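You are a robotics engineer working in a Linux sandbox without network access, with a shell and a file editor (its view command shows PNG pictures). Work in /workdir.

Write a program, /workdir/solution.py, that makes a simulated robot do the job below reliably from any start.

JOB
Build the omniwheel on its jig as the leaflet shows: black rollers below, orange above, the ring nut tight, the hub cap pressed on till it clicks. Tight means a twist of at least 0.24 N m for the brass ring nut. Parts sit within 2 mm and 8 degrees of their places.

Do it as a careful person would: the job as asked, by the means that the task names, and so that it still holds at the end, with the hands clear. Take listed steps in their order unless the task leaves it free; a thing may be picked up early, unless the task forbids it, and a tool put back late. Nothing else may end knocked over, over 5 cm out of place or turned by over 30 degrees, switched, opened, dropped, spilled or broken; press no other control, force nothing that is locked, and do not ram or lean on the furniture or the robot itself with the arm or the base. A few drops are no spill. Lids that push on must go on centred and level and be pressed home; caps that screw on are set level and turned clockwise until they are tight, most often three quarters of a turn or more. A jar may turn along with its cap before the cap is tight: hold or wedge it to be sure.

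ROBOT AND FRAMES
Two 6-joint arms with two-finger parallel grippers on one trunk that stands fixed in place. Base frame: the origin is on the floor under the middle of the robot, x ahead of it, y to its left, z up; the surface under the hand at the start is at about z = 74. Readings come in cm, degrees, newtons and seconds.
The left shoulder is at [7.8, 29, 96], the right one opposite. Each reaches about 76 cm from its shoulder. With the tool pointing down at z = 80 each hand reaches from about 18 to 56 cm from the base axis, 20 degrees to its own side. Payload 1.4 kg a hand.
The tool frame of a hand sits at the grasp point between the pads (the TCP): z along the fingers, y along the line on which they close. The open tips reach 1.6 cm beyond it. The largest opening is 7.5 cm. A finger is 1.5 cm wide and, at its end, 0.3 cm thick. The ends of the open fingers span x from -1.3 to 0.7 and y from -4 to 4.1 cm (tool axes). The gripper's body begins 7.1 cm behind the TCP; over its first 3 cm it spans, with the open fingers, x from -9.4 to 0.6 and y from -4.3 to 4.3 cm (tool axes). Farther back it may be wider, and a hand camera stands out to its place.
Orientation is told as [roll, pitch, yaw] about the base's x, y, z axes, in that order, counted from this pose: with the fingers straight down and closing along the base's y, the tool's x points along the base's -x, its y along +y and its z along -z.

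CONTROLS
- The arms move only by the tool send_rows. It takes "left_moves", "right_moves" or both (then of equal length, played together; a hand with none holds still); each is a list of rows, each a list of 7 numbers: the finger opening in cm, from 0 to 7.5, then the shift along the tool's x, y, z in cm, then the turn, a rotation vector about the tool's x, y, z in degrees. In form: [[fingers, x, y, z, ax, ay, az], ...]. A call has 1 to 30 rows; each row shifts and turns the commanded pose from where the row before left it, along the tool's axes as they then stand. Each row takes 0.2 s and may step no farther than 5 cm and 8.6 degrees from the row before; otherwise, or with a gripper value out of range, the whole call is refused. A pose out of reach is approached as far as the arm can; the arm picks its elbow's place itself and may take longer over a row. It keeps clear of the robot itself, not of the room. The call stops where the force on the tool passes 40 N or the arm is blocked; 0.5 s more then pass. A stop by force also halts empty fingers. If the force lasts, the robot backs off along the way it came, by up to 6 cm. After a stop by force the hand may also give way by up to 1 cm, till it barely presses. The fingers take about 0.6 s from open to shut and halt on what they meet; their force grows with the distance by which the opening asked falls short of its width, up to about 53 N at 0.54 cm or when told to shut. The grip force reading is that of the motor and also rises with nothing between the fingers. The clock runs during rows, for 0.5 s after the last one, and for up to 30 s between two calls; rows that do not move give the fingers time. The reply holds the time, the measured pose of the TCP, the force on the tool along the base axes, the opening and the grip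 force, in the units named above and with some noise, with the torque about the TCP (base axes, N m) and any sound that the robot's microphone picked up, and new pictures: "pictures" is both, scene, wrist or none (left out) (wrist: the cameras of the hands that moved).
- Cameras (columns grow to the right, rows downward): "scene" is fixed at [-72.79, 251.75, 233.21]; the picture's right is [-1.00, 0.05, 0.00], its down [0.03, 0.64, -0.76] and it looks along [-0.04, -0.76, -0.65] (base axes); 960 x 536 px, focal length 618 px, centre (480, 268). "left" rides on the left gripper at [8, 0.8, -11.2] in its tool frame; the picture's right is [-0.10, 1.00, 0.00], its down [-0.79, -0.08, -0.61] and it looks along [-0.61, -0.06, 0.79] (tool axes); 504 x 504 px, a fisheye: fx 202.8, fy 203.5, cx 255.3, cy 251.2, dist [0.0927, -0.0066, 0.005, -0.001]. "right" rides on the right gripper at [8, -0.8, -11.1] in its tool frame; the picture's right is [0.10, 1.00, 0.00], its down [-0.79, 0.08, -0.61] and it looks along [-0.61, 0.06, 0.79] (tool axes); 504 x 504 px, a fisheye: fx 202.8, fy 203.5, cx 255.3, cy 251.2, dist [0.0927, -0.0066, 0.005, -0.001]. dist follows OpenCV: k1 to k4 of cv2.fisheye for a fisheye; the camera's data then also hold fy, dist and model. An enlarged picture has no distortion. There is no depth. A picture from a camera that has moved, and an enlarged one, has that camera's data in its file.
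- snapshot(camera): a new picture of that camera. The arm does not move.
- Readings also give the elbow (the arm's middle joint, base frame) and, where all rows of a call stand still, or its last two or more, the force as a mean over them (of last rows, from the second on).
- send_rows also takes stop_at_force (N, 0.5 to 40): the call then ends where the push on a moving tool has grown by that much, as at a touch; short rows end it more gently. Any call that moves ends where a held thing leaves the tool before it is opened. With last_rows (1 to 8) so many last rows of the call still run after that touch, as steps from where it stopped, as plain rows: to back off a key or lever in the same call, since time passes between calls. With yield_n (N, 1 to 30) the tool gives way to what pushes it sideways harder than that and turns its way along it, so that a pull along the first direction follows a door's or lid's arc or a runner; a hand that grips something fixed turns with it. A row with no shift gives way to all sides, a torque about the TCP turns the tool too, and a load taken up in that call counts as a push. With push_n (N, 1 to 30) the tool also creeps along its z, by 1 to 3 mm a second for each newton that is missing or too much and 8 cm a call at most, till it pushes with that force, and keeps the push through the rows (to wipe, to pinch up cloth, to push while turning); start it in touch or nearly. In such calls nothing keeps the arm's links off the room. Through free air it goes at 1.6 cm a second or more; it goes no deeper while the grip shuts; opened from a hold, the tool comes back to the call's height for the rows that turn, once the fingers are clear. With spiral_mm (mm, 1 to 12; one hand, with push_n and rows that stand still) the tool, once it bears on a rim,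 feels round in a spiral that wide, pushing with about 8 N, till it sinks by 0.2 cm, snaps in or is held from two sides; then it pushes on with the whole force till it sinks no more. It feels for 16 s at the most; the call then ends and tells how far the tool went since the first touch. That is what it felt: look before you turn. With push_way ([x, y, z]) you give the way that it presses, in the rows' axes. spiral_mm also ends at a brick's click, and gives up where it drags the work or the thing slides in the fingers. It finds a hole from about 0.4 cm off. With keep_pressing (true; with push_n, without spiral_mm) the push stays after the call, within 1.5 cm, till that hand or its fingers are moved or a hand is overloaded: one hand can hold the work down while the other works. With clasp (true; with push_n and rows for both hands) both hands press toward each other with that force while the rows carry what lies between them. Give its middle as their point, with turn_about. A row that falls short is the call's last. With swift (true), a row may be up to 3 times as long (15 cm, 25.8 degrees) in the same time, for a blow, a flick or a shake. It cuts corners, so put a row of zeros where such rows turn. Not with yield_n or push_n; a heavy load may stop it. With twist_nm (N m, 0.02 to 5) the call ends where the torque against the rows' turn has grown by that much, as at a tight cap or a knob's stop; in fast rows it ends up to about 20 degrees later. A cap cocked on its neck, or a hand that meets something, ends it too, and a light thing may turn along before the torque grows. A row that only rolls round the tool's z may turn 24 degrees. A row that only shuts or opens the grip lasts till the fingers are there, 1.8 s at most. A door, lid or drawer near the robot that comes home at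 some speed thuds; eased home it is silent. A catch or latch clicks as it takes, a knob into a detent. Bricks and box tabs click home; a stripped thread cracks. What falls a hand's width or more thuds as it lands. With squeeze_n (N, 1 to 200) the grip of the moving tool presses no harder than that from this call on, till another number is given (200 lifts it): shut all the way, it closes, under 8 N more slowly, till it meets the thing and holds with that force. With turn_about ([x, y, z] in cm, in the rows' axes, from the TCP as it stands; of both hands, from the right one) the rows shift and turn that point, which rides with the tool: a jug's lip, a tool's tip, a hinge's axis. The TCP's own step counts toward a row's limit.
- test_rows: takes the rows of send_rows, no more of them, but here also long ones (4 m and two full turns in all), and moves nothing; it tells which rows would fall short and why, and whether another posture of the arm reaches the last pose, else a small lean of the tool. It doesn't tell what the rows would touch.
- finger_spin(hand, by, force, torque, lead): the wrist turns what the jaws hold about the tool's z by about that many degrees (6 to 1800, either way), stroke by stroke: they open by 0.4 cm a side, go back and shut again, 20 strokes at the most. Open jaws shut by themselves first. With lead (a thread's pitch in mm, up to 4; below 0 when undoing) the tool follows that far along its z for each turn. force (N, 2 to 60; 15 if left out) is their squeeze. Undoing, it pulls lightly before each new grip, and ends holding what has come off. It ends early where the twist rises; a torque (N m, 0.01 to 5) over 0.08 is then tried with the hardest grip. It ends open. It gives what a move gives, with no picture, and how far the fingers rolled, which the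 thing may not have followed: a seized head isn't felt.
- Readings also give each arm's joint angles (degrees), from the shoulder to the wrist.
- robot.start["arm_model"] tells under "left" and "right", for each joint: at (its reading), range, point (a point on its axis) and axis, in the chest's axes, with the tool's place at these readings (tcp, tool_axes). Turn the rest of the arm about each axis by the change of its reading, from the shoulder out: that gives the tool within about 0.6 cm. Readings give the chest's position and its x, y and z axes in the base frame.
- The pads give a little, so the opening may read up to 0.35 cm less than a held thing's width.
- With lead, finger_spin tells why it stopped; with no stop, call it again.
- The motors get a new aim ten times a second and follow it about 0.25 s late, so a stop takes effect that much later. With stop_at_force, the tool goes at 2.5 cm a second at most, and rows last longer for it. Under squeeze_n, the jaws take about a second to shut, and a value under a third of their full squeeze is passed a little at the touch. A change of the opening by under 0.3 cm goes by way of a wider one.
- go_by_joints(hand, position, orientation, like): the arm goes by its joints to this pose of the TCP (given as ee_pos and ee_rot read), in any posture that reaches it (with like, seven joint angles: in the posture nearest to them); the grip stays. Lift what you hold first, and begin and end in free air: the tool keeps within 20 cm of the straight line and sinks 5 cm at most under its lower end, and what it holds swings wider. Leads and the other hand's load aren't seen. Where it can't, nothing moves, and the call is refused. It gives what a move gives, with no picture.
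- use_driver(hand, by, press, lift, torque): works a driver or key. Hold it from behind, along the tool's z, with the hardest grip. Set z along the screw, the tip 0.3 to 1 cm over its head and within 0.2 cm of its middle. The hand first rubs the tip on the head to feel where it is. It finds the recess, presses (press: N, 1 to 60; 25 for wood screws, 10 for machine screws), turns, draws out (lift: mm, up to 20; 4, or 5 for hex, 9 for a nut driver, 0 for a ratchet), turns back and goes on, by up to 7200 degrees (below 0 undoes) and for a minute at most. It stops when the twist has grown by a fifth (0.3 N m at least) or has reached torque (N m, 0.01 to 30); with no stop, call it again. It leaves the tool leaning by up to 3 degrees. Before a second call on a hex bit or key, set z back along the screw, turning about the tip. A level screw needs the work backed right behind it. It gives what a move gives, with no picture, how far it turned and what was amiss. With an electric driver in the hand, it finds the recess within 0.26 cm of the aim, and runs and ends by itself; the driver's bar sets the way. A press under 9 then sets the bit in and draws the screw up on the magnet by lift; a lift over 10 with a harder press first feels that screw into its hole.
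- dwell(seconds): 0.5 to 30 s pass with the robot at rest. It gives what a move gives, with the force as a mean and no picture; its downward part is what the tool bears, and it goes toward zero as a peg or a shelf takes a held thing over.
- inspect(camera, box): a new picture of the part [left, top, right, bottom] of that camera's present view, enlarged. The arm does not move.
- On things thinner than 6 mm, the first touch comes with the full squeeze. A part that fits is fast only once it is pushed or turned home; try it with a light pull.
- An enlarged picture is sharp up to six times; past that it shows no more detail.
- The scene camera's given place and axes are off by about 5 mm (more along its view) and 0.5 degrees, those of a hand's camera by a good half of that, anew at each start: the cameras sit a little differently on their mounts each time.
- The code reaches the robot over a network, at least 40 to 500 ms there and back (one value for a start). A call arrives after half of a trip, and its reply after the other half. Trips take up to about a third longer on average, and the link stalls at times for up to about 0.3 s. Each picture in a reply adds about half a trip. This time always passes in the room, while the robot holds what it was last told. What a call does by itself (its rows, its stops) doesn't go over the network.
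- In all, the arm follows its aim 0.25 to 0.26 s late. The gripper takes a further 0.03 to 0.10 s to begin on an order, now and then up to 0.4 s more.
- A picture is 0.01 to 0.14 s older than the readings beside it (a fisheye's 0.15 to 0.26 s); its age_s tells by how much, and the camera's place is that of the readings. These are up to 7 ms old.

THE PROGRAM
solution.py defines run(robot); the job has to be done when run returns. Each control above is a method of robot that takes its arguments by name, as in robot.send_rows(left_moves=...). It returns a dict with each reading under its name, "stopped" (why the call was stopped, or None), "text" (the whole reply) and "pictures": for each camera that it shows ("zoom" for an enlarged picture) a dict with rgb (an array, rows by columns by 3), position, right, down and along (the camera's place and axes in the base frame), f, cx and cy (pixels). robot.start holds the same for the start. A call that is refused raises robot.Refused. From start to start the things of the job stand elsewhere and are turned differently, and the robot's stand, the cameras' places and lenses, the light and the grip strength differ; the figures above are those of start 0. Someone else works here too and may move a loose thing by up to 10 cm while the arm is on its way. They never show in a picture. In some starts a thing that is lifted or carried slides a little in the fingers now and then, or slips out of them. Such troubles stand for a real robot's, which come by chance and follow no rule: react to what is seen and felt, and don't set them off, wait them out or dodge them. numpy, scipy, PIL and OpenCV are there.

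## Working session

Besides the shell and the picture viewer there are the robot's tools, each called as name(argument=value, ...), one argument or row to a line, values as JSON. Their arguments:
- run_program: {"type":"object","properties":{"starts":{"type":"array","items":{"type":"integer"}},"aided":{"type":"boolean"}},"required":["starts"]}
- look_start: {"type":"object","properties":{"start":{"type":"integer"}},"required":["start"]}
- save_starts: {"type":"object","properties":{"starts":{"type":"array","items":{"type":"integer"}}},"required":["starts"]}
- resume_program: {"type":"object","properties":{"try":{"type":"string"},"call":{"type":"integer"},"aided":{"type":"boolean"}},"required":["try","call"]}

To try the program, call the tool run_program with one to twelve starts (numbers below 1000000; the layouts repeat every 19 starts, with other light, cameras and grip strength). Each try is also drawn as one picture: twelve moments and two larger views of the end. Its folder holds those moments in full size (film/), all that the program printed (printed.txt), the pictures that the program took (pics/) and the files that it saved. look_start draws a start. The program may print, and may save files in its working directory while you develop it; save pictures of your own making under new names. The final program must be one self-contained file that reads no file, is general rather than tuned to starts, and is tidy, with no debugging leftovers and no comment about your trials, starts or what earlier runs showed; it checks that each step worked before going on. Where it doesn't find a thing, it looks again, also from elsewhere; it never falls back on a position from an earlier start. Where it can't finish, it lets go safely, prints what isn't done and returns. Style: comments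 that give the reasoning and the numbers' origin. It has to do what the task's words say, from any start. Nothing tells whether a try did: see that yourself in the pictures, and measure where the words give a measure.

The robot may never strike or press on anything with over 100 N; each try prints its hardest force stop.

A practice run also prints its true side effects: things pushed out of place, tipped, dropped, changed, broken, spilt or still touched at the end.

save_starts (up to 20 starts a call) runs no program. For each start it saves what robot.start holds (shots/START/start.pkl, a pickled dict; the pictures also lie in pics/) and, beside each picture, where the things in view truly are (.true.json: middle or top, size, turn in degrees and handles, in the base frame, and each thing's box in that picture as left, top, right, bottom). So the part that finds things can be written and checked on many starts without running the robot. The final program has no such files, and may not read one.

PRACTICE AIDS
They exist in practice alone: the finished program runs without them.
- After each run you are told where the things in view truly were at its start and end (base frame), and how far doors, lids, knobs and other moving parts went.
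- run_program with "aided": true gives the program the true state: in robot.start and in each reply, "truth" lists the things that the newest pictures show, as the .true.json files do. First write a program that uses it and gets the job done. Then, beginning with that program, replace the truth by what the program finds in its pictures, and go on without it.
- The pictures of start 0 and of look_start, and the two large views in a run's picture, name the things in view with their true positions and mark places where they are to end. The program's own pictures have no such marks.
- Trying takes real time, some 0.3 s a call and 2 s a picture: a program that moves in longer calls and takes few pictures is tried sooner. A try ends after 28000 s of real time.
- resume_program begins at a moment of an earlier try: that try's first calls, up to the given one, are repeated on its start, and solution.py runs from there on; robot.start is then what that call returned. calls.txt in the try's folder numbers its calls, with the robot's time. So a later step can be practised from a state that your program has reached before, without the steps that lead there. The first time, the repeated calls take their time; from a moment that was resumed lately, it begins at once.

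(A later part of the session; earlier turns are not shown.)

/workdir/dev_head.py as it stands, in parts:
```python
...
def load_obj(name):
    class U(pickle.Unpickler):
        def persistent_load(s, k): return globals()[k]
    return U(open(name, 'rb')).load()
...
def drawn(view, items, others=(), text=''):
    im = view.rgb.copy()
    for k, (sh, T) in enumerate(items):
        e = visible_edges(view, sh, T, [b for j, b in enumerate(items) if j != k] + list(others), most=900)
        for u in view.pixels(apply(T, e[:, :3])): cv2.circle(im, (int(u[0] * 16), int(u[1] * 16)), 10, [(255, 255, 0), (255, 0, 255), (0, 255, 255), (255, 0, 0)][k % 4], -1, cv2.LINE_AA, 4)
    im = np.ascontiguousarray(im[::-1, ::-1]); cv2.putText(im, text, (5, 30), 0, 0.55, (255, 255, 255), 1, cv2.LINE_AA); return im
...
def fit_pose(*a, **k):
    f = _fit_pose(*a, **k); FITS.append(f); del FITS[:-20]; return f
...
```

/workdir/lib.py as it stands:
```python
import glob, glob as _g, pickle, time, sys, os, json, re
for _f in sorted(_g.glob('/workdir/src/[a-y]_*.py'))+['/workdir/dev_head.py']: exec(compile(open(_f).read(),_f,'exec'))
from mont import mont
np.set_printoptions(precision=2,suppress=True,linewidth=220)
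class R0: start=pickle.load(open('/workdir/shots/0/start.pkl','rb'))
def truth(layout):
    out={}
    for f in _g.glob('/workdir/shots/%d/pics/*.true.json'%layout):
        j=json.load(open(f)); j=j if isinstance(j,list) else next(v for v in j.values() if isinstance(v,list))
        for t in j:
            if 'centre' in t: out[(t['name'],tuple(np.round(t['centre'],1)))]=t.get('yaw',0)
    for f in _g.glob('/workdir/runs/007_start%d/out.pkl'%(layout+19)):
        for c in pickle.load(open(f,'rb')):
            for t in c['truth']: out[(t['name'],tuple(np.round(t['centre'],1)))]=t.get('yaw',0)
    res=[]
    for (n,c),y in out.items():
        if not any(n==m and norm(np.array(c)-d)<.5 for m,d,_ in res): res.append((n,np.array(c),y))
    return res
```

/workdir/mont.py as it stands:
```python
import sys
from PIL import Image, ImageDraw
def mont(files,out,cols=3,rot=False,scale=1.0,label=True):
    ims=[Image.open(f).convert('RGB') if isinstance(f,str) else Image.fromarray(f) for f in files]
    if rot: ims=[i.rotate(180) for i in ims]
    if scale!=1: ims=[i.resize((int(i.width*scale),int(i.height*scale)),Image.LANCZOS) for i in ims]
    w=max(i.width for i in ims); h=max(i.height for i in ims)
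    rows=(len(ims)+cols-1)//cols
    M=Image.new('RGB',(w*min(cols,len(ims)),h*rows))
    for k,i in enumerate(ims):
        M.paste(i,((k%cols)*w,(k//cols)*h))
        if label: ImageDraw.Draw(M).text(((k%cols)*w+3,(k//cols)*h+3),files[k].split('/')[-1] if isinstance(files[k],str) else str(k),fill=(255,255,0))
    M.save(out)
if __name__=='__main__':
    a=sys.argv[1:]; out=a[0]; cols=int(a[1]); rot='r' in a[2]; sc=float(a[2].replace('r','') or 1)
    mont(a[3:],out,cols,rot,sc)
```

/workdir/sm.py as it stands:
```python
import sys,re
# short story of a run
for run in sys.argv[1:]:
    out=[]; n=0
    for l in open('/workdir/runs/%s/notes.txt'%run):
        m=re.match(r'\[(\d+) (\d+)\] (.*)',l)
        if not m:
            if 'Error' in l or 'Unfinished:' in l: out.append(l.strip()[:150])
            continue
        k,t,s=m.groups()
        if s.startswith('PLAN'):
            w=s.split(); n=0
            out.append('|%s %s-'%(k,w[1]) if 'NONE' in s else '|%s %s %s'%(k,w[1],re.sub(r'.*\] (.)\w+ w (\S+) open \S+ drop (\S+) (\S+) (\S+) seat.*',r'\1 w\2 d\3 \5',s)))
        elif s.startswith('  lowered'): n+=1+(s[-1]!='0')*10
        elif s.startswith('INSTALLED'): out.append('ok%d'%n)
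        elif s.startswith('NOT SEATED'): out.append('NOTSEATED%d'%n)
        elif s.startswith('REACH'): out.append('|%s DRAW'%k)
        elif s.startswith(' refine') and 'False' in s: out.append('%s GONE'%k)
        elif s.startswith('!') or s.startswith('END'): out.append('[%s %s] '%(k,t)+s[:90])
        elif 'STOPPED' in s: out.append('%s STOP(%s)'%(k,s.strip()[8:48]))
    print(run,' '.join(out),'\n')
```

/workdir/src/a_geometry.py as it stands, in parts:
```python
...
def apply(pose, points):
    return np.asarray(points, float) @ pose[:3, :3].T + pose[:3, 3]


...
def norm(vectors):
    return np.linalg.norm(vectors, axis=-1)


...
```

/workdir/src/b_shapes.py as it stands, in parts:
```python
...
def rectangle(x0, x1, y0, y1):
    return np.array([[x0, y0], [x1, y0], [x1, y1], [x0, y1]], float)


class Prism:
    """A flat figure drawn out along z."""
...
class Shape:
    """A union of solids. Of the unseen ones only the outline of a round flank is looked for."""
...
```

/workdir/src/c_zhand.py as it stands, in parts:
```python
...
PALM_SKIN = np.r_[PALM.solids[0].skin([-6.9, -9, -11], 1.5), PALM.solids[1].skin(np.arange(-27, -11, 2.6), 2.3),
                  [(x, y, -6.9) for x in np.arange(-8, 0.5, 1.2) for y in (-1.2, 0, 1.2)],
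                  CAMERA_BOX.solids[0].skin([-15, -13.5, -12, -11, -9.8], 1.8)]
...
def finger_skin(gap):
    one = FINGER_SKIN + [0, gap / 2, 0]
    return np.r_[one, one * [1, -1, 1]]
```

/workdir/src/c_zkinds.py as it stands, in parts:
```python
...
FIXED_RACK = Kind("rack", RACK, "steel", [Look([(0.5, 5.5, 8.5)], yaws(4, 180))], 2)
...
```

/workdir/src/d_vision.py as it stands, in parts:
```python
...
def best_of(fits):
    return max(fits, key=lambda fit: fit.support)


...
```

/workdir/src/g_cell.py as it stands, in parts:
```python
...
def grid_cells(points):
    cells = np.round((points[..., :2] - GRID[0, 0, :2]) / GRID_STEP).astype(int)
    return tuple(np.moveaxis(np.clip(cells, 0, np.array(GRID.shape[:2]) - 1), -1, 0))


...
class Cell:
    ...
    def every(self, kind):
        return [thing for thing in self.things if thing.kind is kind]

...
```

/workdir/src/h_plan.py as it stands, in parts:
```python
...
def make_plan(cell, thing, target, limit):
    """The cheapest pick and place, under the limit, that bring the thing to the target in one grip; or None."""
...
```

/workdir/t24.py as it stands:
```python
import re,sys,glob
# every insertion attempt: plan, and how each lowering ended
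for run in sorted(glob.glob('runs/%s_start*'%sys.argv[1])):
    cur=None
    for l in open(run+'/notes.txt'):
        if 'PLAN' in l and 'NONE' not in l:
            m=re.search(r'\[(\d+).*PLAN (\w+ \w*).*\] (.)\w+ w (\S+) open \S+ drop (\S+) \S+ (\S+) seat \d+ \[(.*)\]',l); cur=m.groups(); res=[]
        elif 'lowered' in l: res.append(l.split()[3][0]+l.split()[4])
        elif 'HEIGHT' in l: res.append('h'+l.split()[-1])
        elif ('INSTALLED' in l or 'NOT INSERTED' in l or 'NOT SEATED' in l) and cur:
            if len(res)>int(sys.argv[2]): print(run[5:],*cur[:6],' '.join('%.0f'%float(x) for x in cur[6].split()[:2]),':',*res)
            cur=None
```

```bash
cd /workdir && python sm.py 033_start7 033_start11 033_start14 033_start18 | sed 's/|\([0-9]*\) \([a-z]*\)- |\1 \2- |\1 \2- /|/g'; python t24.py 033 4
```

```text
033_start7 [78 98] !survey lacks |80 hub l w2.2 d0.0 p10/r0 ok1 |99 grey- |99 grey- |99 grey l w2.57 d0.0 p48/r0 |101 black l w2.0 d0.0 p20/r0 |112 grey- |112 grey l w2.57 d0.0 p48/r0 |125 grey r w5.71 d0.0 p28/r0 ok1 |151 black l w2.0 d0.22 p34/r42 ok1 |177 black l w2.0 d0.22 p-0/r-36 ok1 |201 black r w2.0 d0.22 p25/r42 ok1 |226 black r w3.2 d0.98 p30/r0 ok1 ||250 DRAW |259 black l w2.0 d0.22 p30/r-42 261 GONE [261 432] !nopick 263 GONE |270 black l w3.2 d0.78 p-0/r0 ok1 |297 black- |297 black l w2.0 d0.0 p42/r0 |309 black l w3.2 d0.91 p18/r0 ok1 |331 white l w5.71 d0.0 p28/r0 ok1 |362 orange l w2.0 d0.3 p8/r36 ok1 |385 orange l w2.0 d0.3 p8/r-36 ok1 |407 orange r w2.0 d0.34 p-0/r30 ok1 |432 orange r w2.0 d0.38 p40/r30 ok1 |455 orange r w3.2 d1.0 p36/r0 ok1 |481 orange l w3.2 d0.91 p18/r0 ok1 |510 blue r w3.5 d0.0 p42/r0 ok22 |545 ring r w3.36 d0.85 p42/r0 [559 974] !stroke left 12.0 224.0 646 STOP(stopped in row 23 (left hand): the torqu) ok1 687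 GONE 694 GONE 701 GONE 708 GONE 715 GONE 722 GONE 729 GONE 736 GONE 743 GONE 750 GONE 757 GONE 764 GONE 771 GONE 778 GONE 785 GONE 792 GONE 799 GONE 806 GONE 813 GONE 820 GONE 827 GONE 834 GONE 841 GONE 848 GONE 855 GONE [861 1450] END real 1809 wait 1456 

033_start11 [84 112] !survey lacks black roller |88 hub l w2.2 d0.0 p10/r0 ok1 |113 grey l w5.71 d0.0 p35/r0 ok2 |150 black l w2.0 d0.22 p-0/r-36 ok1 |170 black l w2.0 d0.22 p25/r42 ok1 |191 black l w2.0 d0.25 p8/r-36 ok1 ||209 DRAW ||219 DRAW ||227 DRAW |236 black- |236 black- |236 black l w3.2 d0.0 p-0/r0 |237 orange l w2.0 d0.0 p42/r0 |247 black l w3.2 d0.91 p18/r0 ok1 275 GONE |293 black l w3.2 d0.83 p6/r0 ok1 [359 605] !survey lacks black roller [407 679] !survey lacks black roller [449 739] !survey lacks black roller [450 744] END real 763 wait 568 

033_start14 [82 113] !survey lacks black roller |84 hub r w2.2 d0.0 p35/r0 ok1 |116 grey l w5.71 d0.0 p28/r0 ok3 |164 black l w2.0 d0.22 p-0/r-36 ok1 |186 black l w2.0 d0.22 p25/r42 ok1 |210 black l w2.0 d0.22 p30/r-42 ok1 |234 black l w2.0 d0.26 p22/r36 [245 394] !nopick |247 black l w2.0 d0.5 p18/r24 [258 418] !nopick |260 black l w3.2 d0.78 p-0/r0 ok1 |283 black l w2.0 d0.26 p28/r-36 [294 482] !nopick |296 black l w3.2 d0.78 p-0/r0 [320 526] !NOT INSERTED |329 black r w2.0 d0.5 p43/r24 ok1 [399 666] !survey lacks black roller [436 714] !survey lacks 438 GONE 448 GONE [488 782] !survey lacks |490 black- |490 black l w2.0 d0.0 p-15/r0 [500 806] !nopick |502 black- |502 black l w3.2 d0.0 p-6/r-0 504 GONE [504 814] !nopick |506 black- |506 black l w2.0 d0.0 p10/r0 [516 838] !nopick |518 black- |518 black l w3.2 d0.0 p-6/r-0 520 GONE [520 846] !nopick |522 black- |522 black l w3.2 d0.0 p-6/r-0 524 GONE [524 852] !nopick |526 black- |526 black l w2.0 d0.0 p20/r0 [536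 876] !nopick |538 black- |538 black l w3.2 d0.0 p-6/r-0 540 GONE [540 884] !nopick |542 black- |542 black l w2.0 d0.0 p-0/r0 [555 910] !nopick |557 black- |557 black l w3.2 d0.0 p-6/r-0 559 GONE [559 918] !nopick |561 black- |561 black l w2.0 d0.0 p-15/r0 [572 942] !nopick |574 black l w2.0 d0.38 p24/r-30 [584 965] !nopick |586 black- |586 black l w3.2 d0.0 p-6/r-0 588 GONE [588 972] !nopick |590 black- |590 black l w2.0 d0.0 p35/r0 [601 997] !nopick |603 black- |603 black l w2.0 d0.0 p20/r0 [613 1019] !nopick |615 black- |615 black l w2.0 d0.0 p28/r0 [626 1043] !nopick |628 black- |628 black l w2.0 d0.0 p-15/r0 [639 1068] !nopick |641 black- |641 black l w2.0 d0.0 p42/r0 [652 1092] !nopick |654 black- |654 black l w3.2 d0.0 p-6/r-0 656 GONE [656 1101] !nopick |658 black- |658 black l w2.0 d0.0 p48/r0 [668 1124] !nopick |670 black- |670 black l w2.0 d0.0 p20/r0 [680 1147] !nopick |682 black- |682 black l w3.2 d0.0 p-6/r-0 [693 1171] !nopick |695 black- |695 black l w2.0 d0.0 p-15/r0 [705 1193] !nopick |707 black- |707 black l w2.0 d0.0 p10/r0 [718 1218] !nopick |720 black- |720 black l w3.2 d0.0 p-6/r-0 722 GONE [722 1228] !nopick |724 black- |724 black l w2.0 d0.0 p10/r0 [734 1251] !nopick |736 black- |736 black l w2.0 d0.0 p-0/r0 [746 1276] !nopick |748 black- |748 black l w2.0 d0.0 p-30/r-6 [759 1302] !nopick |761 black- |761 black l w2.0 d0.0 p35/r0 [771 1326] !nopick |773 black- |773 black l w3.2 d0.0 p-6/r-0 775 GONE [775 1334] !nopick |777 black- |777 black l w2.0 d0.0 p-15/r0 [788 1358] !nopick |790 black- |790 black l w2.0 d0.0 p-30/r-6 [801 1385] !nopick |803 black- |803 black l w2.0 d0.0 p35/r0 [814 1410] !nopick |816 black- |816 black l w2.0 d0.0 p35/r0 [827 1434] !nopick |829 black- |829 black l w2.0 d0.0 p-0/r0 [839 1458] !nopick |841 black- |841 black l w3.2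 d0.0 p-6/r-0 843 GONE [843 1466] !nopick |845 black- |845 black l w2.0 d0.0 p42/r0 [856 1490] !nopick [857 1494] END real 1357 wait 1028 

033_start18 [76 88] !survey lacks |80 hub r w2.2 d0.0 p20/r0 ok2 |115 grey l w5.71 d0.0 p48/r0 [127 165] !nopick |129 grey l w5.71 d0.0 p48/r0 ok1 |160 black l w2.0 d0.22 p34/r-42 ok1 |183 black l w2.0 d0.22 p-0/r36 ok1 |205 black l w3.2 d0.95 p24/r0 [223 320] !doubt black roller 5 0.13 0.52 [ 0.13 -0.    0.52 -0.06 16.27 -0.1 ] [229 328] !doubt black roller 5 0.11 0.33 [ 0.1  -0.01  0.5  -0.04  5.78  3.72] NOTSEATED1 |230 black r w2.0 d0.22 p36/r42 [239 352] !lineup none [241 354] !lineup none [241 354] !NOT INSERTED [241 354] END real 399 wait 296 

033_start14 116 grey disc l 5.71 0.0 p28/r0 0 0 : T0.04 h0.32 T0.0 h0.31 T-0.02 h0.18
033_start9 101 grey disc l 5.71 0.0 p35/r0 0 0 : T0.04 hinf T-0.08 hinf T-0.03 h0.13
```

```bash
cd /workdir && awk -F'[][ ]' '$2>=686 && $2<=702' runs/033_start7/notes.txt | cut -c1-170; grep 'hub cap' runs/033_start7/notes.txt | head -3;  ls runs/033_start7 | grep -E '^o(68[6-9]|69[0-4])'; echo; grep 'measure black' runs/033_start11/notes.txt | cut -c1-140 | head -24; ls runs/033_start11/glances*
```

```text
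[687 1254]  measure hub cap left [56.29  1.7  74.04] [56.29  1.7  74.04] tilt 0.0 sup 0.0 col 0.0
[687 1254]  refine hub cap left False sup 0.0 moved [0. 0. 0. 0. 0. 0.] at [56.29  1.7  74.04]
[692 1259]  measure hub cap left [56.5  1.5 74. ] [56.42  1.84 73.99] tilt 0.07 sup 0.76 col 0.93
[694 1262]  measure hub cap left [56.42  1.84 73.99] [56.42  1.84 73.99] tilt 0.0 sup 0.0 col 0.0
[694 1262]  refine hub cap left False sup 0.0 moved [0. 0. 0. 0. 0. 0.] at [56.42  1.84 73.99]
[699 1267]  measure hub cap left [56.5  1.5 74. ] [56.43  1.81 73.99] tilt 0.08 sup 0.73 col 0.94
[701 1270]  measure hub cap left [56.43  1.81 73.99] [56.43  1.81 73.99] tilt 0.0 sup 0.0 col 0.0
[701 1270]  refine hub cap left False sup 0.0 moved [0. 0. 0. 0. 0. 0.] at [56.43  1.81 73.99]
[65 82]  measure hub cap left [56.   1.5 74. ] [56.29  1.7  74.04] tilt 0.25 sup 0.79 col 0.99
[687 1254]  measure hub cap left [56.29  1.7  74.04] [56.29  1.7  74.04] tilt 0.0 sup 0.0 col 0.0
[687 1254]  refine hub cap left False sup 0.0 moved [0. 0. 0. 0. 0. 0.] at [56.29  1.7  74.04]
o687_measure.jpg
o687_refine.jpg
o692_measure.jpg
o694_measure.jpg
o694_refine.jpg

[56 68]  measure black roller right [ 56. -37.  74.] [ 56.71 -38.95  74.98] tilt 0.02 sup 0.22 col 0.29
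[69 85]  measure black roller left [63.5 10.  74. ] [63.57 10.12 75.09] tilt 0.43 sup 0.49 col 0.97
[70 85]  measure black roller left [69.  12.5 74. ] [69.15 12.65 75.08] tilt 0.19 sup 0.76 col 0.98
[72 92]  measure black roller left [54.5 32.  74. ] [54.69 32.22 75.03] tilt 0.04 sup 0.76 col 0.94
[73 92]  measure black roller left [54.  38.5 74. ] [54.19 38.79 75.04] tilt 0.06 sup 0.78 col 0.82
[74 92]  measure black roller left [45.5 14.5 74.8] [45.79 15.55 76.64] tilt 3.97 sup 0.41 col 0.94
[76 97]  measure black roller left [76.5  6.  76. ] [79.04  3.91 76.97] tilt 7.62 sup 0.25 col 0.21
[78 101]  measure black roller left [37.5 42.  74. ] [37.46 42.38 75.09] tilt 0.12 sup 0.68 col 0.94
[82 109]  measure black roller right [ 75.  -14.   74.8] [ 75.53 -13.93  75.7 ] tilt 5.54 sup 0.36 col 0.64
[84 112]  measure black roller right [75.  -9.  74.8] [ 74.88 -11.    76.3 ] tilt 58.14 sup 0.46 col 0.07
[227 377]  measure black roller left [59.96 11.14 74.15] [60.2  11.05 75.14] tilt 0.35 sup 0.49 col 0.92
[247 424]  measure black roller left [58.71 11.62 74.06] [58.66 11.5  75.07] tilt 0.11 sup 0.53 col 0.96
[249 427]  measure black roller left [58.63 11.5  74.1 ] [58.71 11.55 75.12] tilt 0.52 sup 0.48 col 0.98
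[275 468]  measure black roller left [69.15 12.65 74.08] [74.07 13.76 75.8 ] tilt 63.29 sup 0.37 col 0.02
[281 474]  measure black roller left [67. 20. 74.] [67.23 19.74 75.1 ] tilt 0.01 sup 0.62 col 0.96
[283 477]  measure black roller left [50.5 10.5 74.8] [49.35  9.23 75.8 ] tilt 0.0 sup 0.0 col 0.0
[287 486]  measure black roller right [73.5 -7.5 76. ] [75.9  -4.2  75.38] tilt 52.26 sup 0.38 col 0.0
[291 496]  measure black roller left [76.5  3.  74.8] [82.45  1.66 74.91] tilt 0.12 sup 0.31 col 0.37
[345 574]  measure black roller left [76.5  6.  76. ] [78.16  4.26 77.51] tilt 6.92 sup 0.28 col 0.37
[349 583]  measure black roller right [ 56. -37.  74.] [ 58.24 -36.75  75.  ] tilt 0.04 sup 0.16 col 0.98
[353 592]  measure black roller left [76.5  4.  74.8] [82.03  3.85 74.97] tilt 0.13 sup 0.22 col 0.86
[355 595]  measure black roller left [49.   5.5 74.8] [48.61  6.11 75.98] tilt 0.81 sup 0.93 col 0.0
[359 605]  measure black roller right [75.  -9.  74.8] [ 75.78 -10.89  75.32] tilt 9.83 sup 0.35 col 0.11
[391 646]  measure black roller right [ 56. -37.  74.] [ 57.59 -36.73  75.02] tilt 0.05 sup 0.3 col 0.97
runs/033_start11/glances084.pkl
runs/033_start11/glances359.pkl
runs/033_start11/glances407.pkl
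runs/033_start11/glances449.pkl
```

```bash
cd /workdir && cat src/e_colours.py
```

```text
# ---------------------------------------------------------------- colours, and the table seen from above

TABLE_TINT = np.array([0.76, 1.0, 0.88])    # the green mat's colour, where the white disc is neutral
GRID_STEP = 0.5
GRID_X, GRID_Y = np.arange(10, 92, GRID_STEP), np.arange(-62, 62, GRID_STEP)
GRID = np.stack(np.meshgrid(GRID_X, GRID_Y, [TABLE_Z], indexing="ij"), -1)[:, :, 0]
WITHIN_REACH = (np.hypot(GRID[..., 0] - 6, np.abs(GRID[..., 1]) - 30) < 79) & (np.abs(GRID[..., 1]) < 59)
LEVELS = np.arange(0.9, 10, 1.0)            # heights over the table at which the pictures are laid together


def blurred(image, pixels):
    return cv2.GaussianBlur(image.astype(np.float32), (0, 0), pixels)


def mat_colour(view):
    """The mat's colour in a wide picture. It stands for the light and the camera's colour cast."""
    pixels = view.pixels(GRID[24:130:2, 36:-36:2]).reshape(-1, 2)
    column, row = pixels[view.shows(pixels)].astype(int).T
    colours = view.smooth[row, column]
    return np.median(colours[(colours[:, 1] > 1.08 * colours[:, 0]) & (colours[:, 1] > 50)], axis=0)


def colour_masks(view, mat):
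    """Where the picture has each of the parts' colours. The limits lie halfway between their measured values."""
    hue, saturation, value = cv2.split(cv2.cvtColor(np.float32(view.smooth / mat * TABLE_TINT), cv2.COLOR_RGB2HSV))
    hue = wrapped(hue - 150) + 150
    green = (np.abs(hue - 150) < 22) & (saturation > 0.15) & (value > 0.4)
    light = (cv2.blur(value * green, (71, 71)) + 0.01) / (cv2.blur(np.float32(green), (71, 71)) + 0.01)
    value = value / light
    plain = ~green & (saturation < 0.3)
    vivid = saturation > 0.42
    white = plain & (value > 1.15) & (saturation < 0.07)
    return {"green": green,
            "plain": plain,
            "black": plain & (value < 0.58),
            "dark": plain & (value < 0.85),
            "steel": plain & (value > 0.58),
            "grey": plain & (value > 0.58) & ~white,
            "white": white,
            "red": vivid & (hue < 10),
            "orange": vivid & (hue >= 10) & (hue < 32),
            "brass": vivid & (hue >= 32) & (hue < 70),
            "blue": vivid & (np.abs(hue - 219) < 20)}


def outlines_of(camera, bodies, brush=7):
    """A mask of the convex outlines of the bodies' solids, drawn with a brush so many pixels wide."""
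    mask = np.zeros(camera.size[::-1], np.uint8)
    for shape, pose in bodies:
        for solid in shape.solids:
            pixels = camera.pixels(apply(pose @ solid.frame, solid.edges[:, :3]))
            if camera.shows(pixels).any():
                cv2.fillConvexPoly(mask, cv2.convexHull(np.int32(pixels)), 1)
    return cv2.dilate(mask, np.ones((brush, brush), np.uint8)) > 0


def open_sight(camera):
    """The part of a wide picture that is neither the hand itself nor the lens's rim."""
    mask = np.zeros(camera.size[::-1], np.uint8)
    cv2.circle(mask, tuple(int(v) for v in camera.size // 2), int(camera.size[0] * 0.478), 1, -1)
    return (mask > 0) & ~outlines_of(camera, camera.hand)


def from_above(view, masks, height):
    """The masks as they fall on the plane at this height over the table."""
    pixels = np.float32(view.pixels(GRID + [0, 0, height]))
    return [cv2.remap(np.float32(mask), pixels, None, cv2.INTER_LINEAR) for mask in masks]


def ring_mean(image, inner, outer):
    """The mean over a ring round each place of a picture from above."""
    steps = np.arange(-int(outer / GRID_STEP), int(outer / GRID_STEP) + 1) * GRID_STEP
    radius = np.hypot(*np.meshgrid(steps, steps))
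    ring = np.float32((radius >= inner) & (radius <= outer))
    return cv2.filter2D(image, -1, ring / ring.sum())


class Glance:
    """A wide picture, sorted into colours."""

    def __init__(self, view):
        self.view, self.mat, self.sight = view, mat_colour(view), open_sight(view)
        self.masks = colour_masks(view, self.mat)


def likely_places(glances, colour, look, floors=(0,), region=WITHIN_REACH, known=()):
    """Where a thing of this colour and look may stand, the likeliest first. The known bodies don't count.

    Laid together on a plane at the right height, the pictures agree on a patch of its colour.
    """
    masks = [(glance.view, glance.masks[colour], glance.sight & ~outlines_of(glance.view, known, 3)) for glance in glances]
    scores = []
    for floor in floors:
        score = 1.0
        for height, inner, outer in look.spots:
            hits, seen = np.sum([from_above(view, [mask & sight, sight], floor + height) for view, mask, sight in masks], axis=0)
            share = hits / (seen + 0.5)
            score = np.minimum(score, ring_mean(share, 0, inner) - ring_mean(share, outer, outer + 1))
        scores.append(blurred(score, 0.7))
    score = np.max(scores, axis=0)
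    size = 2 * round(0.75 * look.spots[0][2] / GRID_STEP) + 1
    top = (score == cv2.dilate(score, np.ones((size, size), np.uint8))) & (score > 0.15) & region
    places = GRID[top] + np.outer(np.array(floors)[np.argmax(scores, axis=0)[top]], [0, 0, 1])
    return places[np.argsort(-score[top])]
```

```bash
cd /workdir && grep 'measure black' runs/033_start14/notes.txt | cut -c1-140 | grep -E '\[4[2-7]\.[0-9]* +3[0-4]' | head -12; awk -F'[][ ]' '($2>=490 && $2<=504) || ($2>=234 && $2<=250) || ($2>=283 && $2<=288)' runs/033_start14/notes.txt | cut -c1-150; python mont.py my/a1.jpg 4 0.8 runs/033_start11/o074_measure.jpg runs/033_start14/o438_refine.jpg runs/033_start14/o490_refine.jpg runs/033_start14/o492_refine.jpg runs/033_start14/o504_refine.jpg runs/033_start14/o236_refine.jpg runs/033_start14/o249_refine.jpg runs/033_start14/o285_refine.jpg
```

```text
[68 85]  measure black roller left [45. 31. 74.] [45.07 31.02 75.13] tilt 4.14 sup 0.4 col 0.91
[381 625]  measure black roller left [45. 31. 74.] [44.72 31.09 75.58] tilt 3.2 sup 0.41 col 0.96
[434 710]  measure black roller left [45. 31. 74.] [44.7  31.12 75.63] tilt 4.59 sup 0.42 col 0.97
[488 782]  measure black roller left [45. 31. 74.] [44.68 31.05 75.63] tilt 4.57 sup 0.42 col 0.97
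[490 785]  measure black roller left [44.68 31.05 74.63] [44.55 31.03 75.74] tilt 4.03 sup 0.48 col 0.97
[502 810]  measure black roller left [44.5  30.98 74.6 ] [44.55 31.04 75.77] tilt 2.83 sup 0.48 col 0.98
[504 814]  measure black roller left [44.58 31.04 74.73] [44.21 30.96 76.05] tilt 1.6 sup 0.33 col 0.77
[506 818]  measure black roller left [44.58 31.04 74.73] [44.46 31.07 75.65] tilt 3.5 sup 0.45 col 0.95
[518 841]  measure black roller left [44.56 31.08 74.56] [44.57 31.06 75.73] tilt 2.81 sup 0.48 col 0.97
[520 846]  measure black roller left [44.59 31.06 74.69] [44.39 30.96 76.14] tilt 6.4 sup 0.29 col 0.76
[522 848]  measure black roller left [44.59 31.06 74.69] [44.53 31.07 75.73] tilt 3.46 sup 0.48 col 0.95
[524 852]  measure black roller left [44.55 31.07 74.71] [44.57 30.93 76.04] tilt 3.36 sup 0.27 col 0.83
[234 374]  refine black roller left True sup 0.65 moved [-0.04 -0.15  0.03  0.05  0.06 -0.05] at [46.85 38.79 75.07]
[234 374] PLAN black roller [46.85 38.79 75.07] left w 2.0 open 3.5 drop 0.26 p28/r6 p22/r36 seat 4 [ 0.34 -3.99  4.17] 3.0s
[236 378]  refine black roller left True sup 0.72 moved [-0.09  0.21 -0.06 -0.21 -0.24  0.05] at [46.75 39.   75.01]
[237 380]     glide [-0.1   0.35 -1.04] err [-0.01 -0.04 -0.16] rot 0.26 F [-1.5 -1.4 -1.3] Tz 0.01
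[238 382]     glide [0.01 0.04 0.16] err [-0.09 -0.08 -0.1 ] rot 0.41 F [ 2.2  0.6 -0.5] Tz 0.01
[239 384]     glide [ 0.09  0.08 -1.6 ] err [-0.11 -0.11  1.03] rot 0.4 F [-6.9 -1.4  7.6] Tz -0.02
[240 386]     glide [ 0.11  0.11 -1.03] err [-0.14 -0.07  1.03] rot 0.4 F [-4.2 -1.8  6.8] Tz 0.02
[241 388]     glide [ 0.14  0.07 -1.03] err [-0.12 -0.13  1.01] rot 0.59 F [-7.2 -2.4  9.2] Tz 0.01
[242 389]     glide [ 0.12  0.13 -1.01] err [-0.11 -0.13  1.04] rot 0.42 F [-4.6 -0.5  7.5] Tz 0.02
[243 391]     glide [ 0.11  0.13 -1.04] err [-0.13 -0.1   1.04] rot 0.33 F [-3.9 -0.9  6.5] Tz 0.02
[244 393]     glide [ 0.13  0.1  -1.04] err [-0.13 -0.13  1.04] rot 0.44 F [-4.4 -0.9  5.3] Tz 0.03
[245 394]     glide [ 0.13  0.13 -1.04] err [-0.12 -0.13  1.05] rot 0.42 F [-4.1 -1.6  6.7] Tz 0.02
[245 394] !nopick
[247 397]  refine black roller left True sup 0.63 moved [ 0.07 -0.02  0.04  0.16  0.18  0.11] at [46.82 38.98 75.05]
[247 397] PLAN black roller [46.82 38.98 75.05] left w 2.0 open 3.5 drop 0.5 p20/r6 p18/r24 seat 4 [ 0.34 -3.99  4.17] 2.1s
[249 402]  refine black roller left True sup 0.72 moved [-0.04 -0.08 -0.02 -0.23 -0.28 -0.19] at [46.78 38.9  75.03]
[250 404]     glide [-0.11  0.1  -1.26] err [-0.13 -0.09 -0.07] rot 0.34 F [ 2.4  1.  -1.4] Tz 0.03
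[283 461]  refine black roller left True sup 0.63 moved [ 0.08 -0.09  0.06  0.14  0.16 -0.02] at [46.85 38.81 75.1 ]
[283 461] PLAN black roller [46.85 38.81 75.1 ] left w 2.0 open 3.5 drop 0.26 p35/r6 p28/r-36 seat 0 [3.22 2.37 4.17] 1.5s
[285 466]  refine black roller left True sup 0.64 moved [-0.09  0.14 -0.08 -0.06 -0.09  0.01] at [46.76 38.95 75.01]
[286 468]     glide [-0.27  0.11 -1.2 ] err [-0.06 -0.05 -0.18] rot 0.35 F [ 0.4  0.9 -0.1] Tz 0.02
[287 469]     glide [0.06 0.05 0.18] err [ 0.06  0.01 -0.12] rot 0.04 F [-3.3 -0.6  0.3] Tz 0.02
[288 472]     glide [-0.06 -0.01 -1.58] err [ 0.11 -0.09  1.02] rot 0.67 F [-3.3  0.5  6.8] Tz 0.06
[490 785]  measure black roller left [44.68 31.05 74.63] [44.55 31.03 75.74] tilt 4.03 sup 0.48 col 0.97
[490 785]  refine black roller left True sup 0.48 moved [-0.12 -0.02  0.08  1.37 -3.44 -0.19] at [44.56 31.03 75.72]
[490 785] PLAN black roller [44.56 31.03 75.72] NONE 1.8s
[490 785] PLAN black roller [44.56 31.03 75.72] left w 2.0 open 3.5 drop 0.0 p-14/r-2 p-15/r0 seat 1 [-12.66  -9.11   1.  ] 1.1s
[492 792]  refine black roller left True sup 0.63 moved [-0.05 -0.05 -0.12 -0.05 -1.8  -0.6 ] at [44.5  30.98 75.6 ]
[493 794]     glide [-0.19  0.09 -1.15] err [-0.09 -0.08 -0.07] rot 0.25 F [-1.2 -1.3  0.6] Tz 0.03
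[494 797]     glide [ 0.09  0.08 -1.63] err [-0.2  -0.24  0.67] rot 1.06 F [-0.1  1.1  3.4] Tz -0.01
[495 799]     glide [ 0.2   0.24 -0.67] err [-0.2  -0.25  0.67] rot 1.05 F [-0.9  1.2  3.4] Tz 0.08
[496 800]     glide [ 0.2   0.25 -0.67] err [-0.2  -0.26  0.65] rot 1.19 F [-1.7  0.4  5.3] Tz 0.0
[497 802]     glide [ 0.2   0.26 -0.65] err [-0.21 -0.26  0.63] rot 1.19 F [-3.9  0.7  4.9] Tz 0.05
[498 803]     glide [ 0.21  0.26 -0.63] err [-0.19 -0.25  0.67] rot 1.0 F [-2.6  1.5  3.7] Tz 0.03
[499 805]     glide [ 0.19  0.25 -0.67] err [-0.21 -0.24  0.66] rot 1.1 F [-2.6 -0.1  3. ] Tz 0.04
[500 806]     glide [ 0.21  0.24 -0.66] err [-0.21 -0.24  0.67] rot 1.12 F [-0.8  0.5  2.6] Tz 0.06
[500 806] !nopick
[502 810]  measure black roller left [44.5  30.98 74.6 ] [44.55 31.04 75.77] tilt 2.83 sup 0.48 col 0.98
[502 810]  refine black roller left True sup 0.48 moved [ 0.07  0.06  0.14  0.6  -0.49  0.24] at [44.58 31.04 75.73]
[502 810] PLAN black roller [44.58 31.04 75.73] NONE 0.5s
[502 810] PLAN black roller [44.58 31.04 75.73] left w 3.2 open 3.8 drop 0.0 p46/r1 p-6/r-0 seat 3 [-12.66  -9.11   1.  ] 1.1s
[504 814]  measure black roller left [44.58 31.04 74.73] [44.21 30.96 76.05] tilt 1.6 sup 0.33 col 0.77
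[504 814]  refine black roller left False sup 0.33 moved [0. 0. 0. 0. 0. 0.] at [44.58 31.04 75.73]
[504 814] !nopick
```

View /workdir/my/a1.jpg

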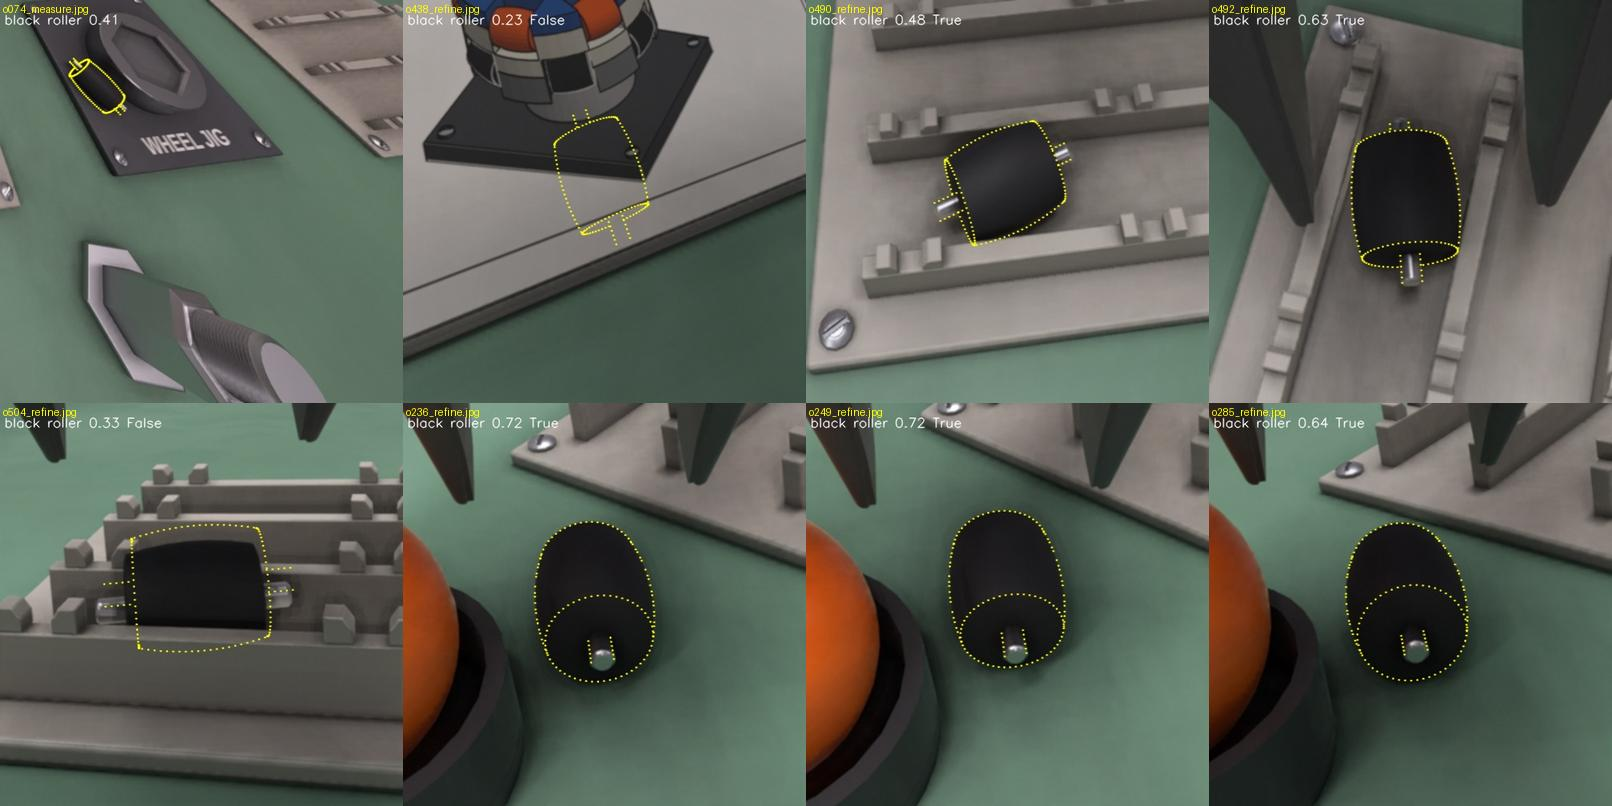

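```bash
cd /workdir && cat src/b_shapes.py | sed -n 1,200p; cat > t28.py <<'E'
from lib import *
c,th,tg=load_obj('runs/033_start14/plan234.pkl')
i,j=grid_cells(th.middle); print(th.middle)
for a in range(i-6,i+12): print(''.join('R' if (a,b)==(i,j) else '.123456789abcdef'[int(round(c.clutter[a,b]))] for b in range(j-6,j+20)))
p,q=make_plan(c,th,tg,12); pts=apply(p.tool,np.r_[PALM_SKIN,finger_skin(4)[::3]]); o=c.clutter[grid_cells(pts)]+74-pts[:,2]; print(o.max(),pts[o.argmax()])
print([ (n,x) for n,x,y in truth(14) if 'roller' not in n and 'disc' not in n])
for f in glob.glob('shots/14/pics/*.true.json'):
    j=json.load(open(f)); j=j if isinstance(j,list) else next(v for v in j.values() if isinstance(v,list))
    print([(t['name'],t.get('size')) for t in j if 'ball' in t['name'] or 'rack' in t['name']])
E
python t28.py
```

```text
# ---------------------------------------------------------------- solid models

EDGE_STEP = 0.1     # spacing of the points on a model's edges


class Section:
    """A flat figure (loops round its pieces and its holes) with a table of distances."""
    CELL, BORDER = 0.02, 1.5

    def __init__(self, loops):
        self.low = np.vstack(loops).min(0) - self.BORDER
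        size = ((np.vstack(loops).max(0) + self.BORDER - self.low) / self.CELL).astype(int) + 1
        mask = np.zeros(size[::-1], np.uint8)
        cv2.fillPoly(mask, [np.int32((loop - self.low) / self.CELL * 16) for loop in loops], 1, shift=4)
        self.table = self.CELL * (cv2.distanceTransform(1 - mask, cv2.DIST_L2, 5)
                                  - cv2.distanceTransform(mask, cv2.DIST_L2, 5) + 0.5)

    def distance(self, u, v):
        rows, columns = self.table.shape
        column = np.clip((u - self.low[0]) / self.CELL + 0.5, 0, columns - 1).astype(int)
        row = np.clip((v - self.low[1]) / self.CELL + 0.5, 0, rows - 1).astype(int)
        return self.table[row, column]


def along_path(corners):
    """Evenly spaced points on a chain of straight lines: rows of place and direction."""
    legs = np.diff(corners, axis=0)
    ends = np.r_[0, np.cumsum(norm(legs))]
    count = max(1, round(ends[-1] / EDGE_STEP))
    way = (np.arange(count) + 0.5) * ends[-1] / count
    leg = np.searchsorted(ends, way) - 1
    directions = unit(legs)[leg]
    return np.c_[corners[leg] + directions * (way - ends[leg])[:, None], directions]


def around_loop(loop, z):
    return along_path(np.c_[np.r_[loop, loop[:1]], np.full(len(loop) + 1, z)])


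def polar(radius, degrees):
    angles = np.radians(degrees)
    return radius * np.c_[np.cos(angles), np.sin(angles)]


def circle(radius):
    return polar(radius, np.arange(0, 360, 5))


def hexagon(across_flats):
    """Two of its flats face along x."""
    return polar(across_flats / np.sqrt(3), np.arange(30, 360, 60))


def rectangle(x0, x1, y0, y1):
    return np.array([[x0, y0], [x1, y0], [x1, y1], [x0, y1]], float)


class Prism:
    """A flat figure drawn out along z."""

    def __init__(self, loops, bottom, top, frame=np.eye(4)):
        self.section, self.bottom, self.top, self.frame = Section(loops), bottom, top, frame
        edges = [around_loop(loop, z) for loop in loops for z in (bottom, top)]
        for loop in loops:
            sides = unit(loop - np.roll(loop, 1, 0))
            sharp = (sides * np.roll(sides, -1, 0)).sum(1) < 0.8
            edges += [along_path(np.array([[x, y, bottom], [x, y, top]])) for x, y in loop[sharp]]
        self.edges = np.vstack(edges)

    def distance(self, points):
        x, y, z = np.moveaxis(points, -1, 0)
        return np.maximum(self.section.distance(x, y), np.maximum(self.bottom - z, z - self.top))

    def outline(self, eye):
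        return np.zeros((0, 6))


class Turned:
    """A body of revolution about z, from its outer profile of (radius, z) and its bore's radius."""

    def __init__(self, profile, bore=0.0, frame=np.eye(4)):
        profile = np.array(profile, float)
        self.frame = frame
        (first, bottom), (last, top) = profile[0], profile[-1]
        inner = bore or -1.0
        self.section = Section([np.r_[profile, [[inner, top], [inner, bottom]]]])
        rings = [(first, bottom), (last, top)] + ([(bore, bottom), (bore, top)] if bore else [])
        self.edges = np.vstack([around_loop(circle(radius), z) for radius, z in rings])
        self.flank = along_path(profile)

    def distance(self, points):
        x, y, z = np.moveaxis(points, -1, 0)
        return self.section.distance(np.hypot(x, y), z)

    def outline(self, eye):
        """Where the lines of sight from the eye graze the flank."""
        r, z, dr, dz = self.flank.T
        cosine = (r + dr / dz * (eye[2] - z)) / max(np.hypot(eye[0], eye[1]), 1e-6)
        grazed = np.abs(cosine) < 0.9
        sides = []
        for sign in (-1, 1):
            angle = np.arctan2(eye[1], eye[0]) + sign * np.arccos(np.clip(cosine, -1, 1))
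            c, s = np.cos(angle), np.sin(angle)
            points = np.c_[r * c, r * s, z]
            directions = unit(np.cross(np.c_[dz * c, dz * s, -dr], eye - points))
            sides.append(np.c_[points, directions][grazed])
        return np.vstack(sides)


class Lofted:
    """A body whose cross-sections are rectangles, from rows of (z, x0, x1, y0, y1) with rising z."""

    def __init__(self, sections, frame=np.eye(4)):
        self.sections, self.frame = np.array(sections, float), frame
        rings = np.array([np.c_[rectangle(*row[1:]), np.full(4, row[0])] for row in self.sections])
        self.edges = np.vstack([along_path(rings[:, corner]) for corner in range(4)]
                               + [around_loop(rings[-1, :, :2], rings[-1, 0, 2])])

    def bounds(self, z):
        return [np.interp(z, self.sections[:, 0], column) for column in self.sections.T[1:]]

    def distance(self, points):
        x, y, z = np.moveaxis(points, -1, 0)
        x0, x1, y0, y1 = self.bounds(z)
        return np.max([x0 - x, x - x1, y0 - y, y - y1, self.sections[0, 0] - z, z - self.sections[-1, 0]], axis=0)

    def outline(self, eye):
        return np.zeros((0, 6))

    def skin(self, heights, spacings):
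        """Points round the cross-sections at these heights."""
        points = []
        for z, spacing in np.broadcast(heights, spacings):
            corners = np.c_[rectangle(*self.bounds(z)), np.full(4, z)]
            for a, b in zip(corners, np.roll(corners, 1, 0)):
                points.extend(np.linspace(a, b, int(np.ceil(norm(b - a) / spacing)), endpoint=False))
        return np.array(points)


def moved_edges(pose, edges):
    return np.c_[apply(pose, edges[:, :3]), edges[:, 3:] @ pose[:3, :3].T]


class Shape:
    """A union of solids. Of the unseen ones only the outline of a round flank is looked for."""

    def __init__(self, *solids, unseen=()):
        self.solids = (*solids, *unseen)
        edges = np.vstack([moved_edges(solid.frame, solid.edges) for solid in solids])
        self.middle = (edges[:, :3].min(0) + edges[:, :3].max(0)) / 2
        self.radius = norm(edges[:, :3] - self.middle).max()
        # Where two solids merely join, half or all of a small ring round the edge is inside.
        first = unit(np.cross(edges[:, 3:], [0.36, 0.48, 0.8]))
        second = np.cross(edges[:, 3:], first)
        ring = np.stack([edges[:, :3] + a * first + b * second for a, b in polar(0.12, np.arange(0, 360, 10))])
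        buried = (self.distance(ring) < 0).mean(0)
        self.edges = edges[(np.abs(buried - 0.5) > 0.08) & (buried < 0.85)]

    def distance(self, points):
        """Signed distance from the surface; exact enough up to Section.BORDER."""
        return np.min([solid.distance(apply(inv(solid.frame), points)) for solid in self.solids], axis=0)

    def edges_from(self, eye):
        outlines = [moved_edges(solid.frame, solid.outline(apply(inv(solid.frame), eye))) for solid in self.solids]
        return np.vstack([self.edges] + outlines)


class Group:
    """Bodies that are fitted to a picture as one shape."""

    def __init__(self, bodies):
        self.bodies = bodies
        middles = np.array([apply(pose, shape.middle) for shape, pose in bodies])
        self.middle = middles.mean(0)
        self.radius = max(norm(middles - self.middle) + [shape.radius for shape, _ in bodies])

    def distance(self, points):
        return clearance(points, self.bodies)

    def edges_from(self, eye):
        return np.vstack([moved_edges(pose, shape.edges_from(apply(inv(pose), eye))) for shape, pose in self.bodies])


def clearance(points, bodies):
    """Each point's distance from the nearest of the bodies, which are pairs of shape and pose."""
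    gaps = np.full(points.shape[:-1], Section.BORDER)
    for shape, pose in bodies:
        offset = points - apply(pose, shape.middle)
        near = np.einsum("...i,...i", offset, offset) < (shape.radius + Section.BORDER) ** 2
        if near.any():
            gaps[near] = np.minimum(gaps[near], shape.distance(apply(inv(pose), points[near])))
    return gaps
[46.85 38.79 75.07]
..........................
..........................
..........................
..........................
..............6655........
................655.......
......R........66654......
...............666542.....
..............7766653.....
.............766666632....
............6666666532....
...........55656666652....
...........44555555555....
.............444444444....
.................222233...
..........................
..........................
..........................
-0.27167516273402725 [45.22 37.46 74.27]
[('wheel hub', array([ 62.7, -23.7,  78.2]))]
[]
[]
[]
```

```bash
cd /workdir && grep -h 'measure rack' runs/033_start{14,18,11}/notes.txt | cut -c1-130; cat > t29.py <<'E'
from lib import *
V=[]
for run in ('033_start14','033_start18'):
    for l in open('runs/%s/notes.txt'%run):
        if 'measure rack' in l:
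            _,view,kind,_,place,others,b=load_obj('runs/%s/m%03d.pkl'%(run,int(l[1:].split()[0])))
            if b.support>.4: V.append((view,b.pose,[]))
c,th,tg=load_obj('runs/033_start14/plan490.pkl'); rk=min(c.every(FIXED_RACK),key=lambda t:norm(t.middle-th.middle))
for n in (490,492,504): V.append((load_obj('runs/033_start14/r%d.pkl'%n)[1],rk.pose,[th.body]))
def shape(h=1.0,x1=1.5,x2=4.3,w=.17,L=6,p=.4):
    return Shape(Prism([rectangle(-5.55,5.55,-7.15,7.15)],0,p),Prism([rectangle(x-w,x+w,-L,L) for x in (-x2,-x1,x1,x2)],p,h))
def ev(**k):
    sh=shape(**k); return [best_of(fit_pose(v,sh,P,[.3,.3,.2,1,1,2],o,r) for r in (.2,.4)) for v,P,o in V]
if __name__=='__main__':
  for h in (1.0,1.3,1.4,1.5,1.6,1.7,1.8,1.9):
    f=ev(h=h); print(h,np.array([x.support for x in f]))
E
python t29.py
```

```text
[44 54]  measure rack right [ 49.5 -10.   74. ] [ 49.32 -10.03  74.09] tilt 0.19 sup 0.56 col 0.91
[59 73]  measure rack left [48. 28. 74.] [47.72 28.17 74.07] tilt 0.24 sup 0.57 col 0.89
[44 47]  measure rack right [ 49.  -18.5  74. ] [ 48.82 -19.07  74.16] tilt 0.23 sup 0.51 col 0.99
[64 74]  measure rack left [47.  19.5 74. ] [47.59 19.58 74.17] tilt 0.49 sup 0.6 col 0.92
[44 54]  measure rack right [47.5 -8.  74. ] [47.47 -8.3  74.07] tilt 0.21 sup 0.53 col 0.95
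[60 75]  measure rack left [46.5 29.5 74. ] [46.77 29.94 74.15] tilt 0.35 sup 0.61 col 0.99
1.0 [0.49 0.48 0.5  0.56 0.52 0.45 0.34]
1.3 [0.58 0.62 0.54 0.6  0.53 0.42 0.35]
1.4 [0.62 0.65 0.58 0.67 0.48 0.47 0.41]
1.5 [0.65 0.66 0.59 0.69 0.62 0.48 0.43]
1.6 [0.62 0.63 0.56 0.66 0.55 0.46 0.42]
1.7 [0.58 0.58 0.53 0.6  0.52 0.44 0.44]
1.8 [0.53 0.54 0.49 0.56 0.51 0.44 0.39]
1.9 [0.51 0.53 0.47 0.55 0.52 0.37 0.33]
```

```bash
cd /workdir && cat > t30.py <<'E'
from t29 import *
P=dict(h=1.5,x1=1.5,x2=4.3,w=.17,L=6,p=.4)
def sc(P): return np.mean([x.support for x in ev(**P)])
for k,st in (('x1',.07),('x2',.07),('w',.03),('L',.1),('h',.05),('p',.05),('x1',.04),('x2',.04)):
    r=[(sc({**P,k:P[k]+d*st}),P[k]+d*st) for d in (-2,-1,0,1,2)]; P[k]=max(r)[1]; print(k,np.array(r).T[0],P[k])
f=ev(**P); sh=shape(**P)
mont([drawn(V[i][0],[(sh,f[i].pose)]) for i in (1,4,5,6)],'my/a1.jpg',4,scale=.8)
E
python t30.py
```

```text
x1 [0.46 0.54 0.59 0.5  0.47] 1.5
x2 [0.5  0.56 0.59 0.52 0.45] 4.3
w [0.53 0.56 0.59 0.65 0.62] 0.2
L [0.64 0.65 0.65 0.64 0.62] 6.0
h [0.62 0.64 0.65 0.63 0.6 ] 1.5
p [0.61 0.63 0.65 0.65 0.64] 0.4
x1 [0.54 0.6  0.65 0.59 0.52] 1.5
x2 [0.58 0.64 0.65 0.6  0.55] 4.3
```

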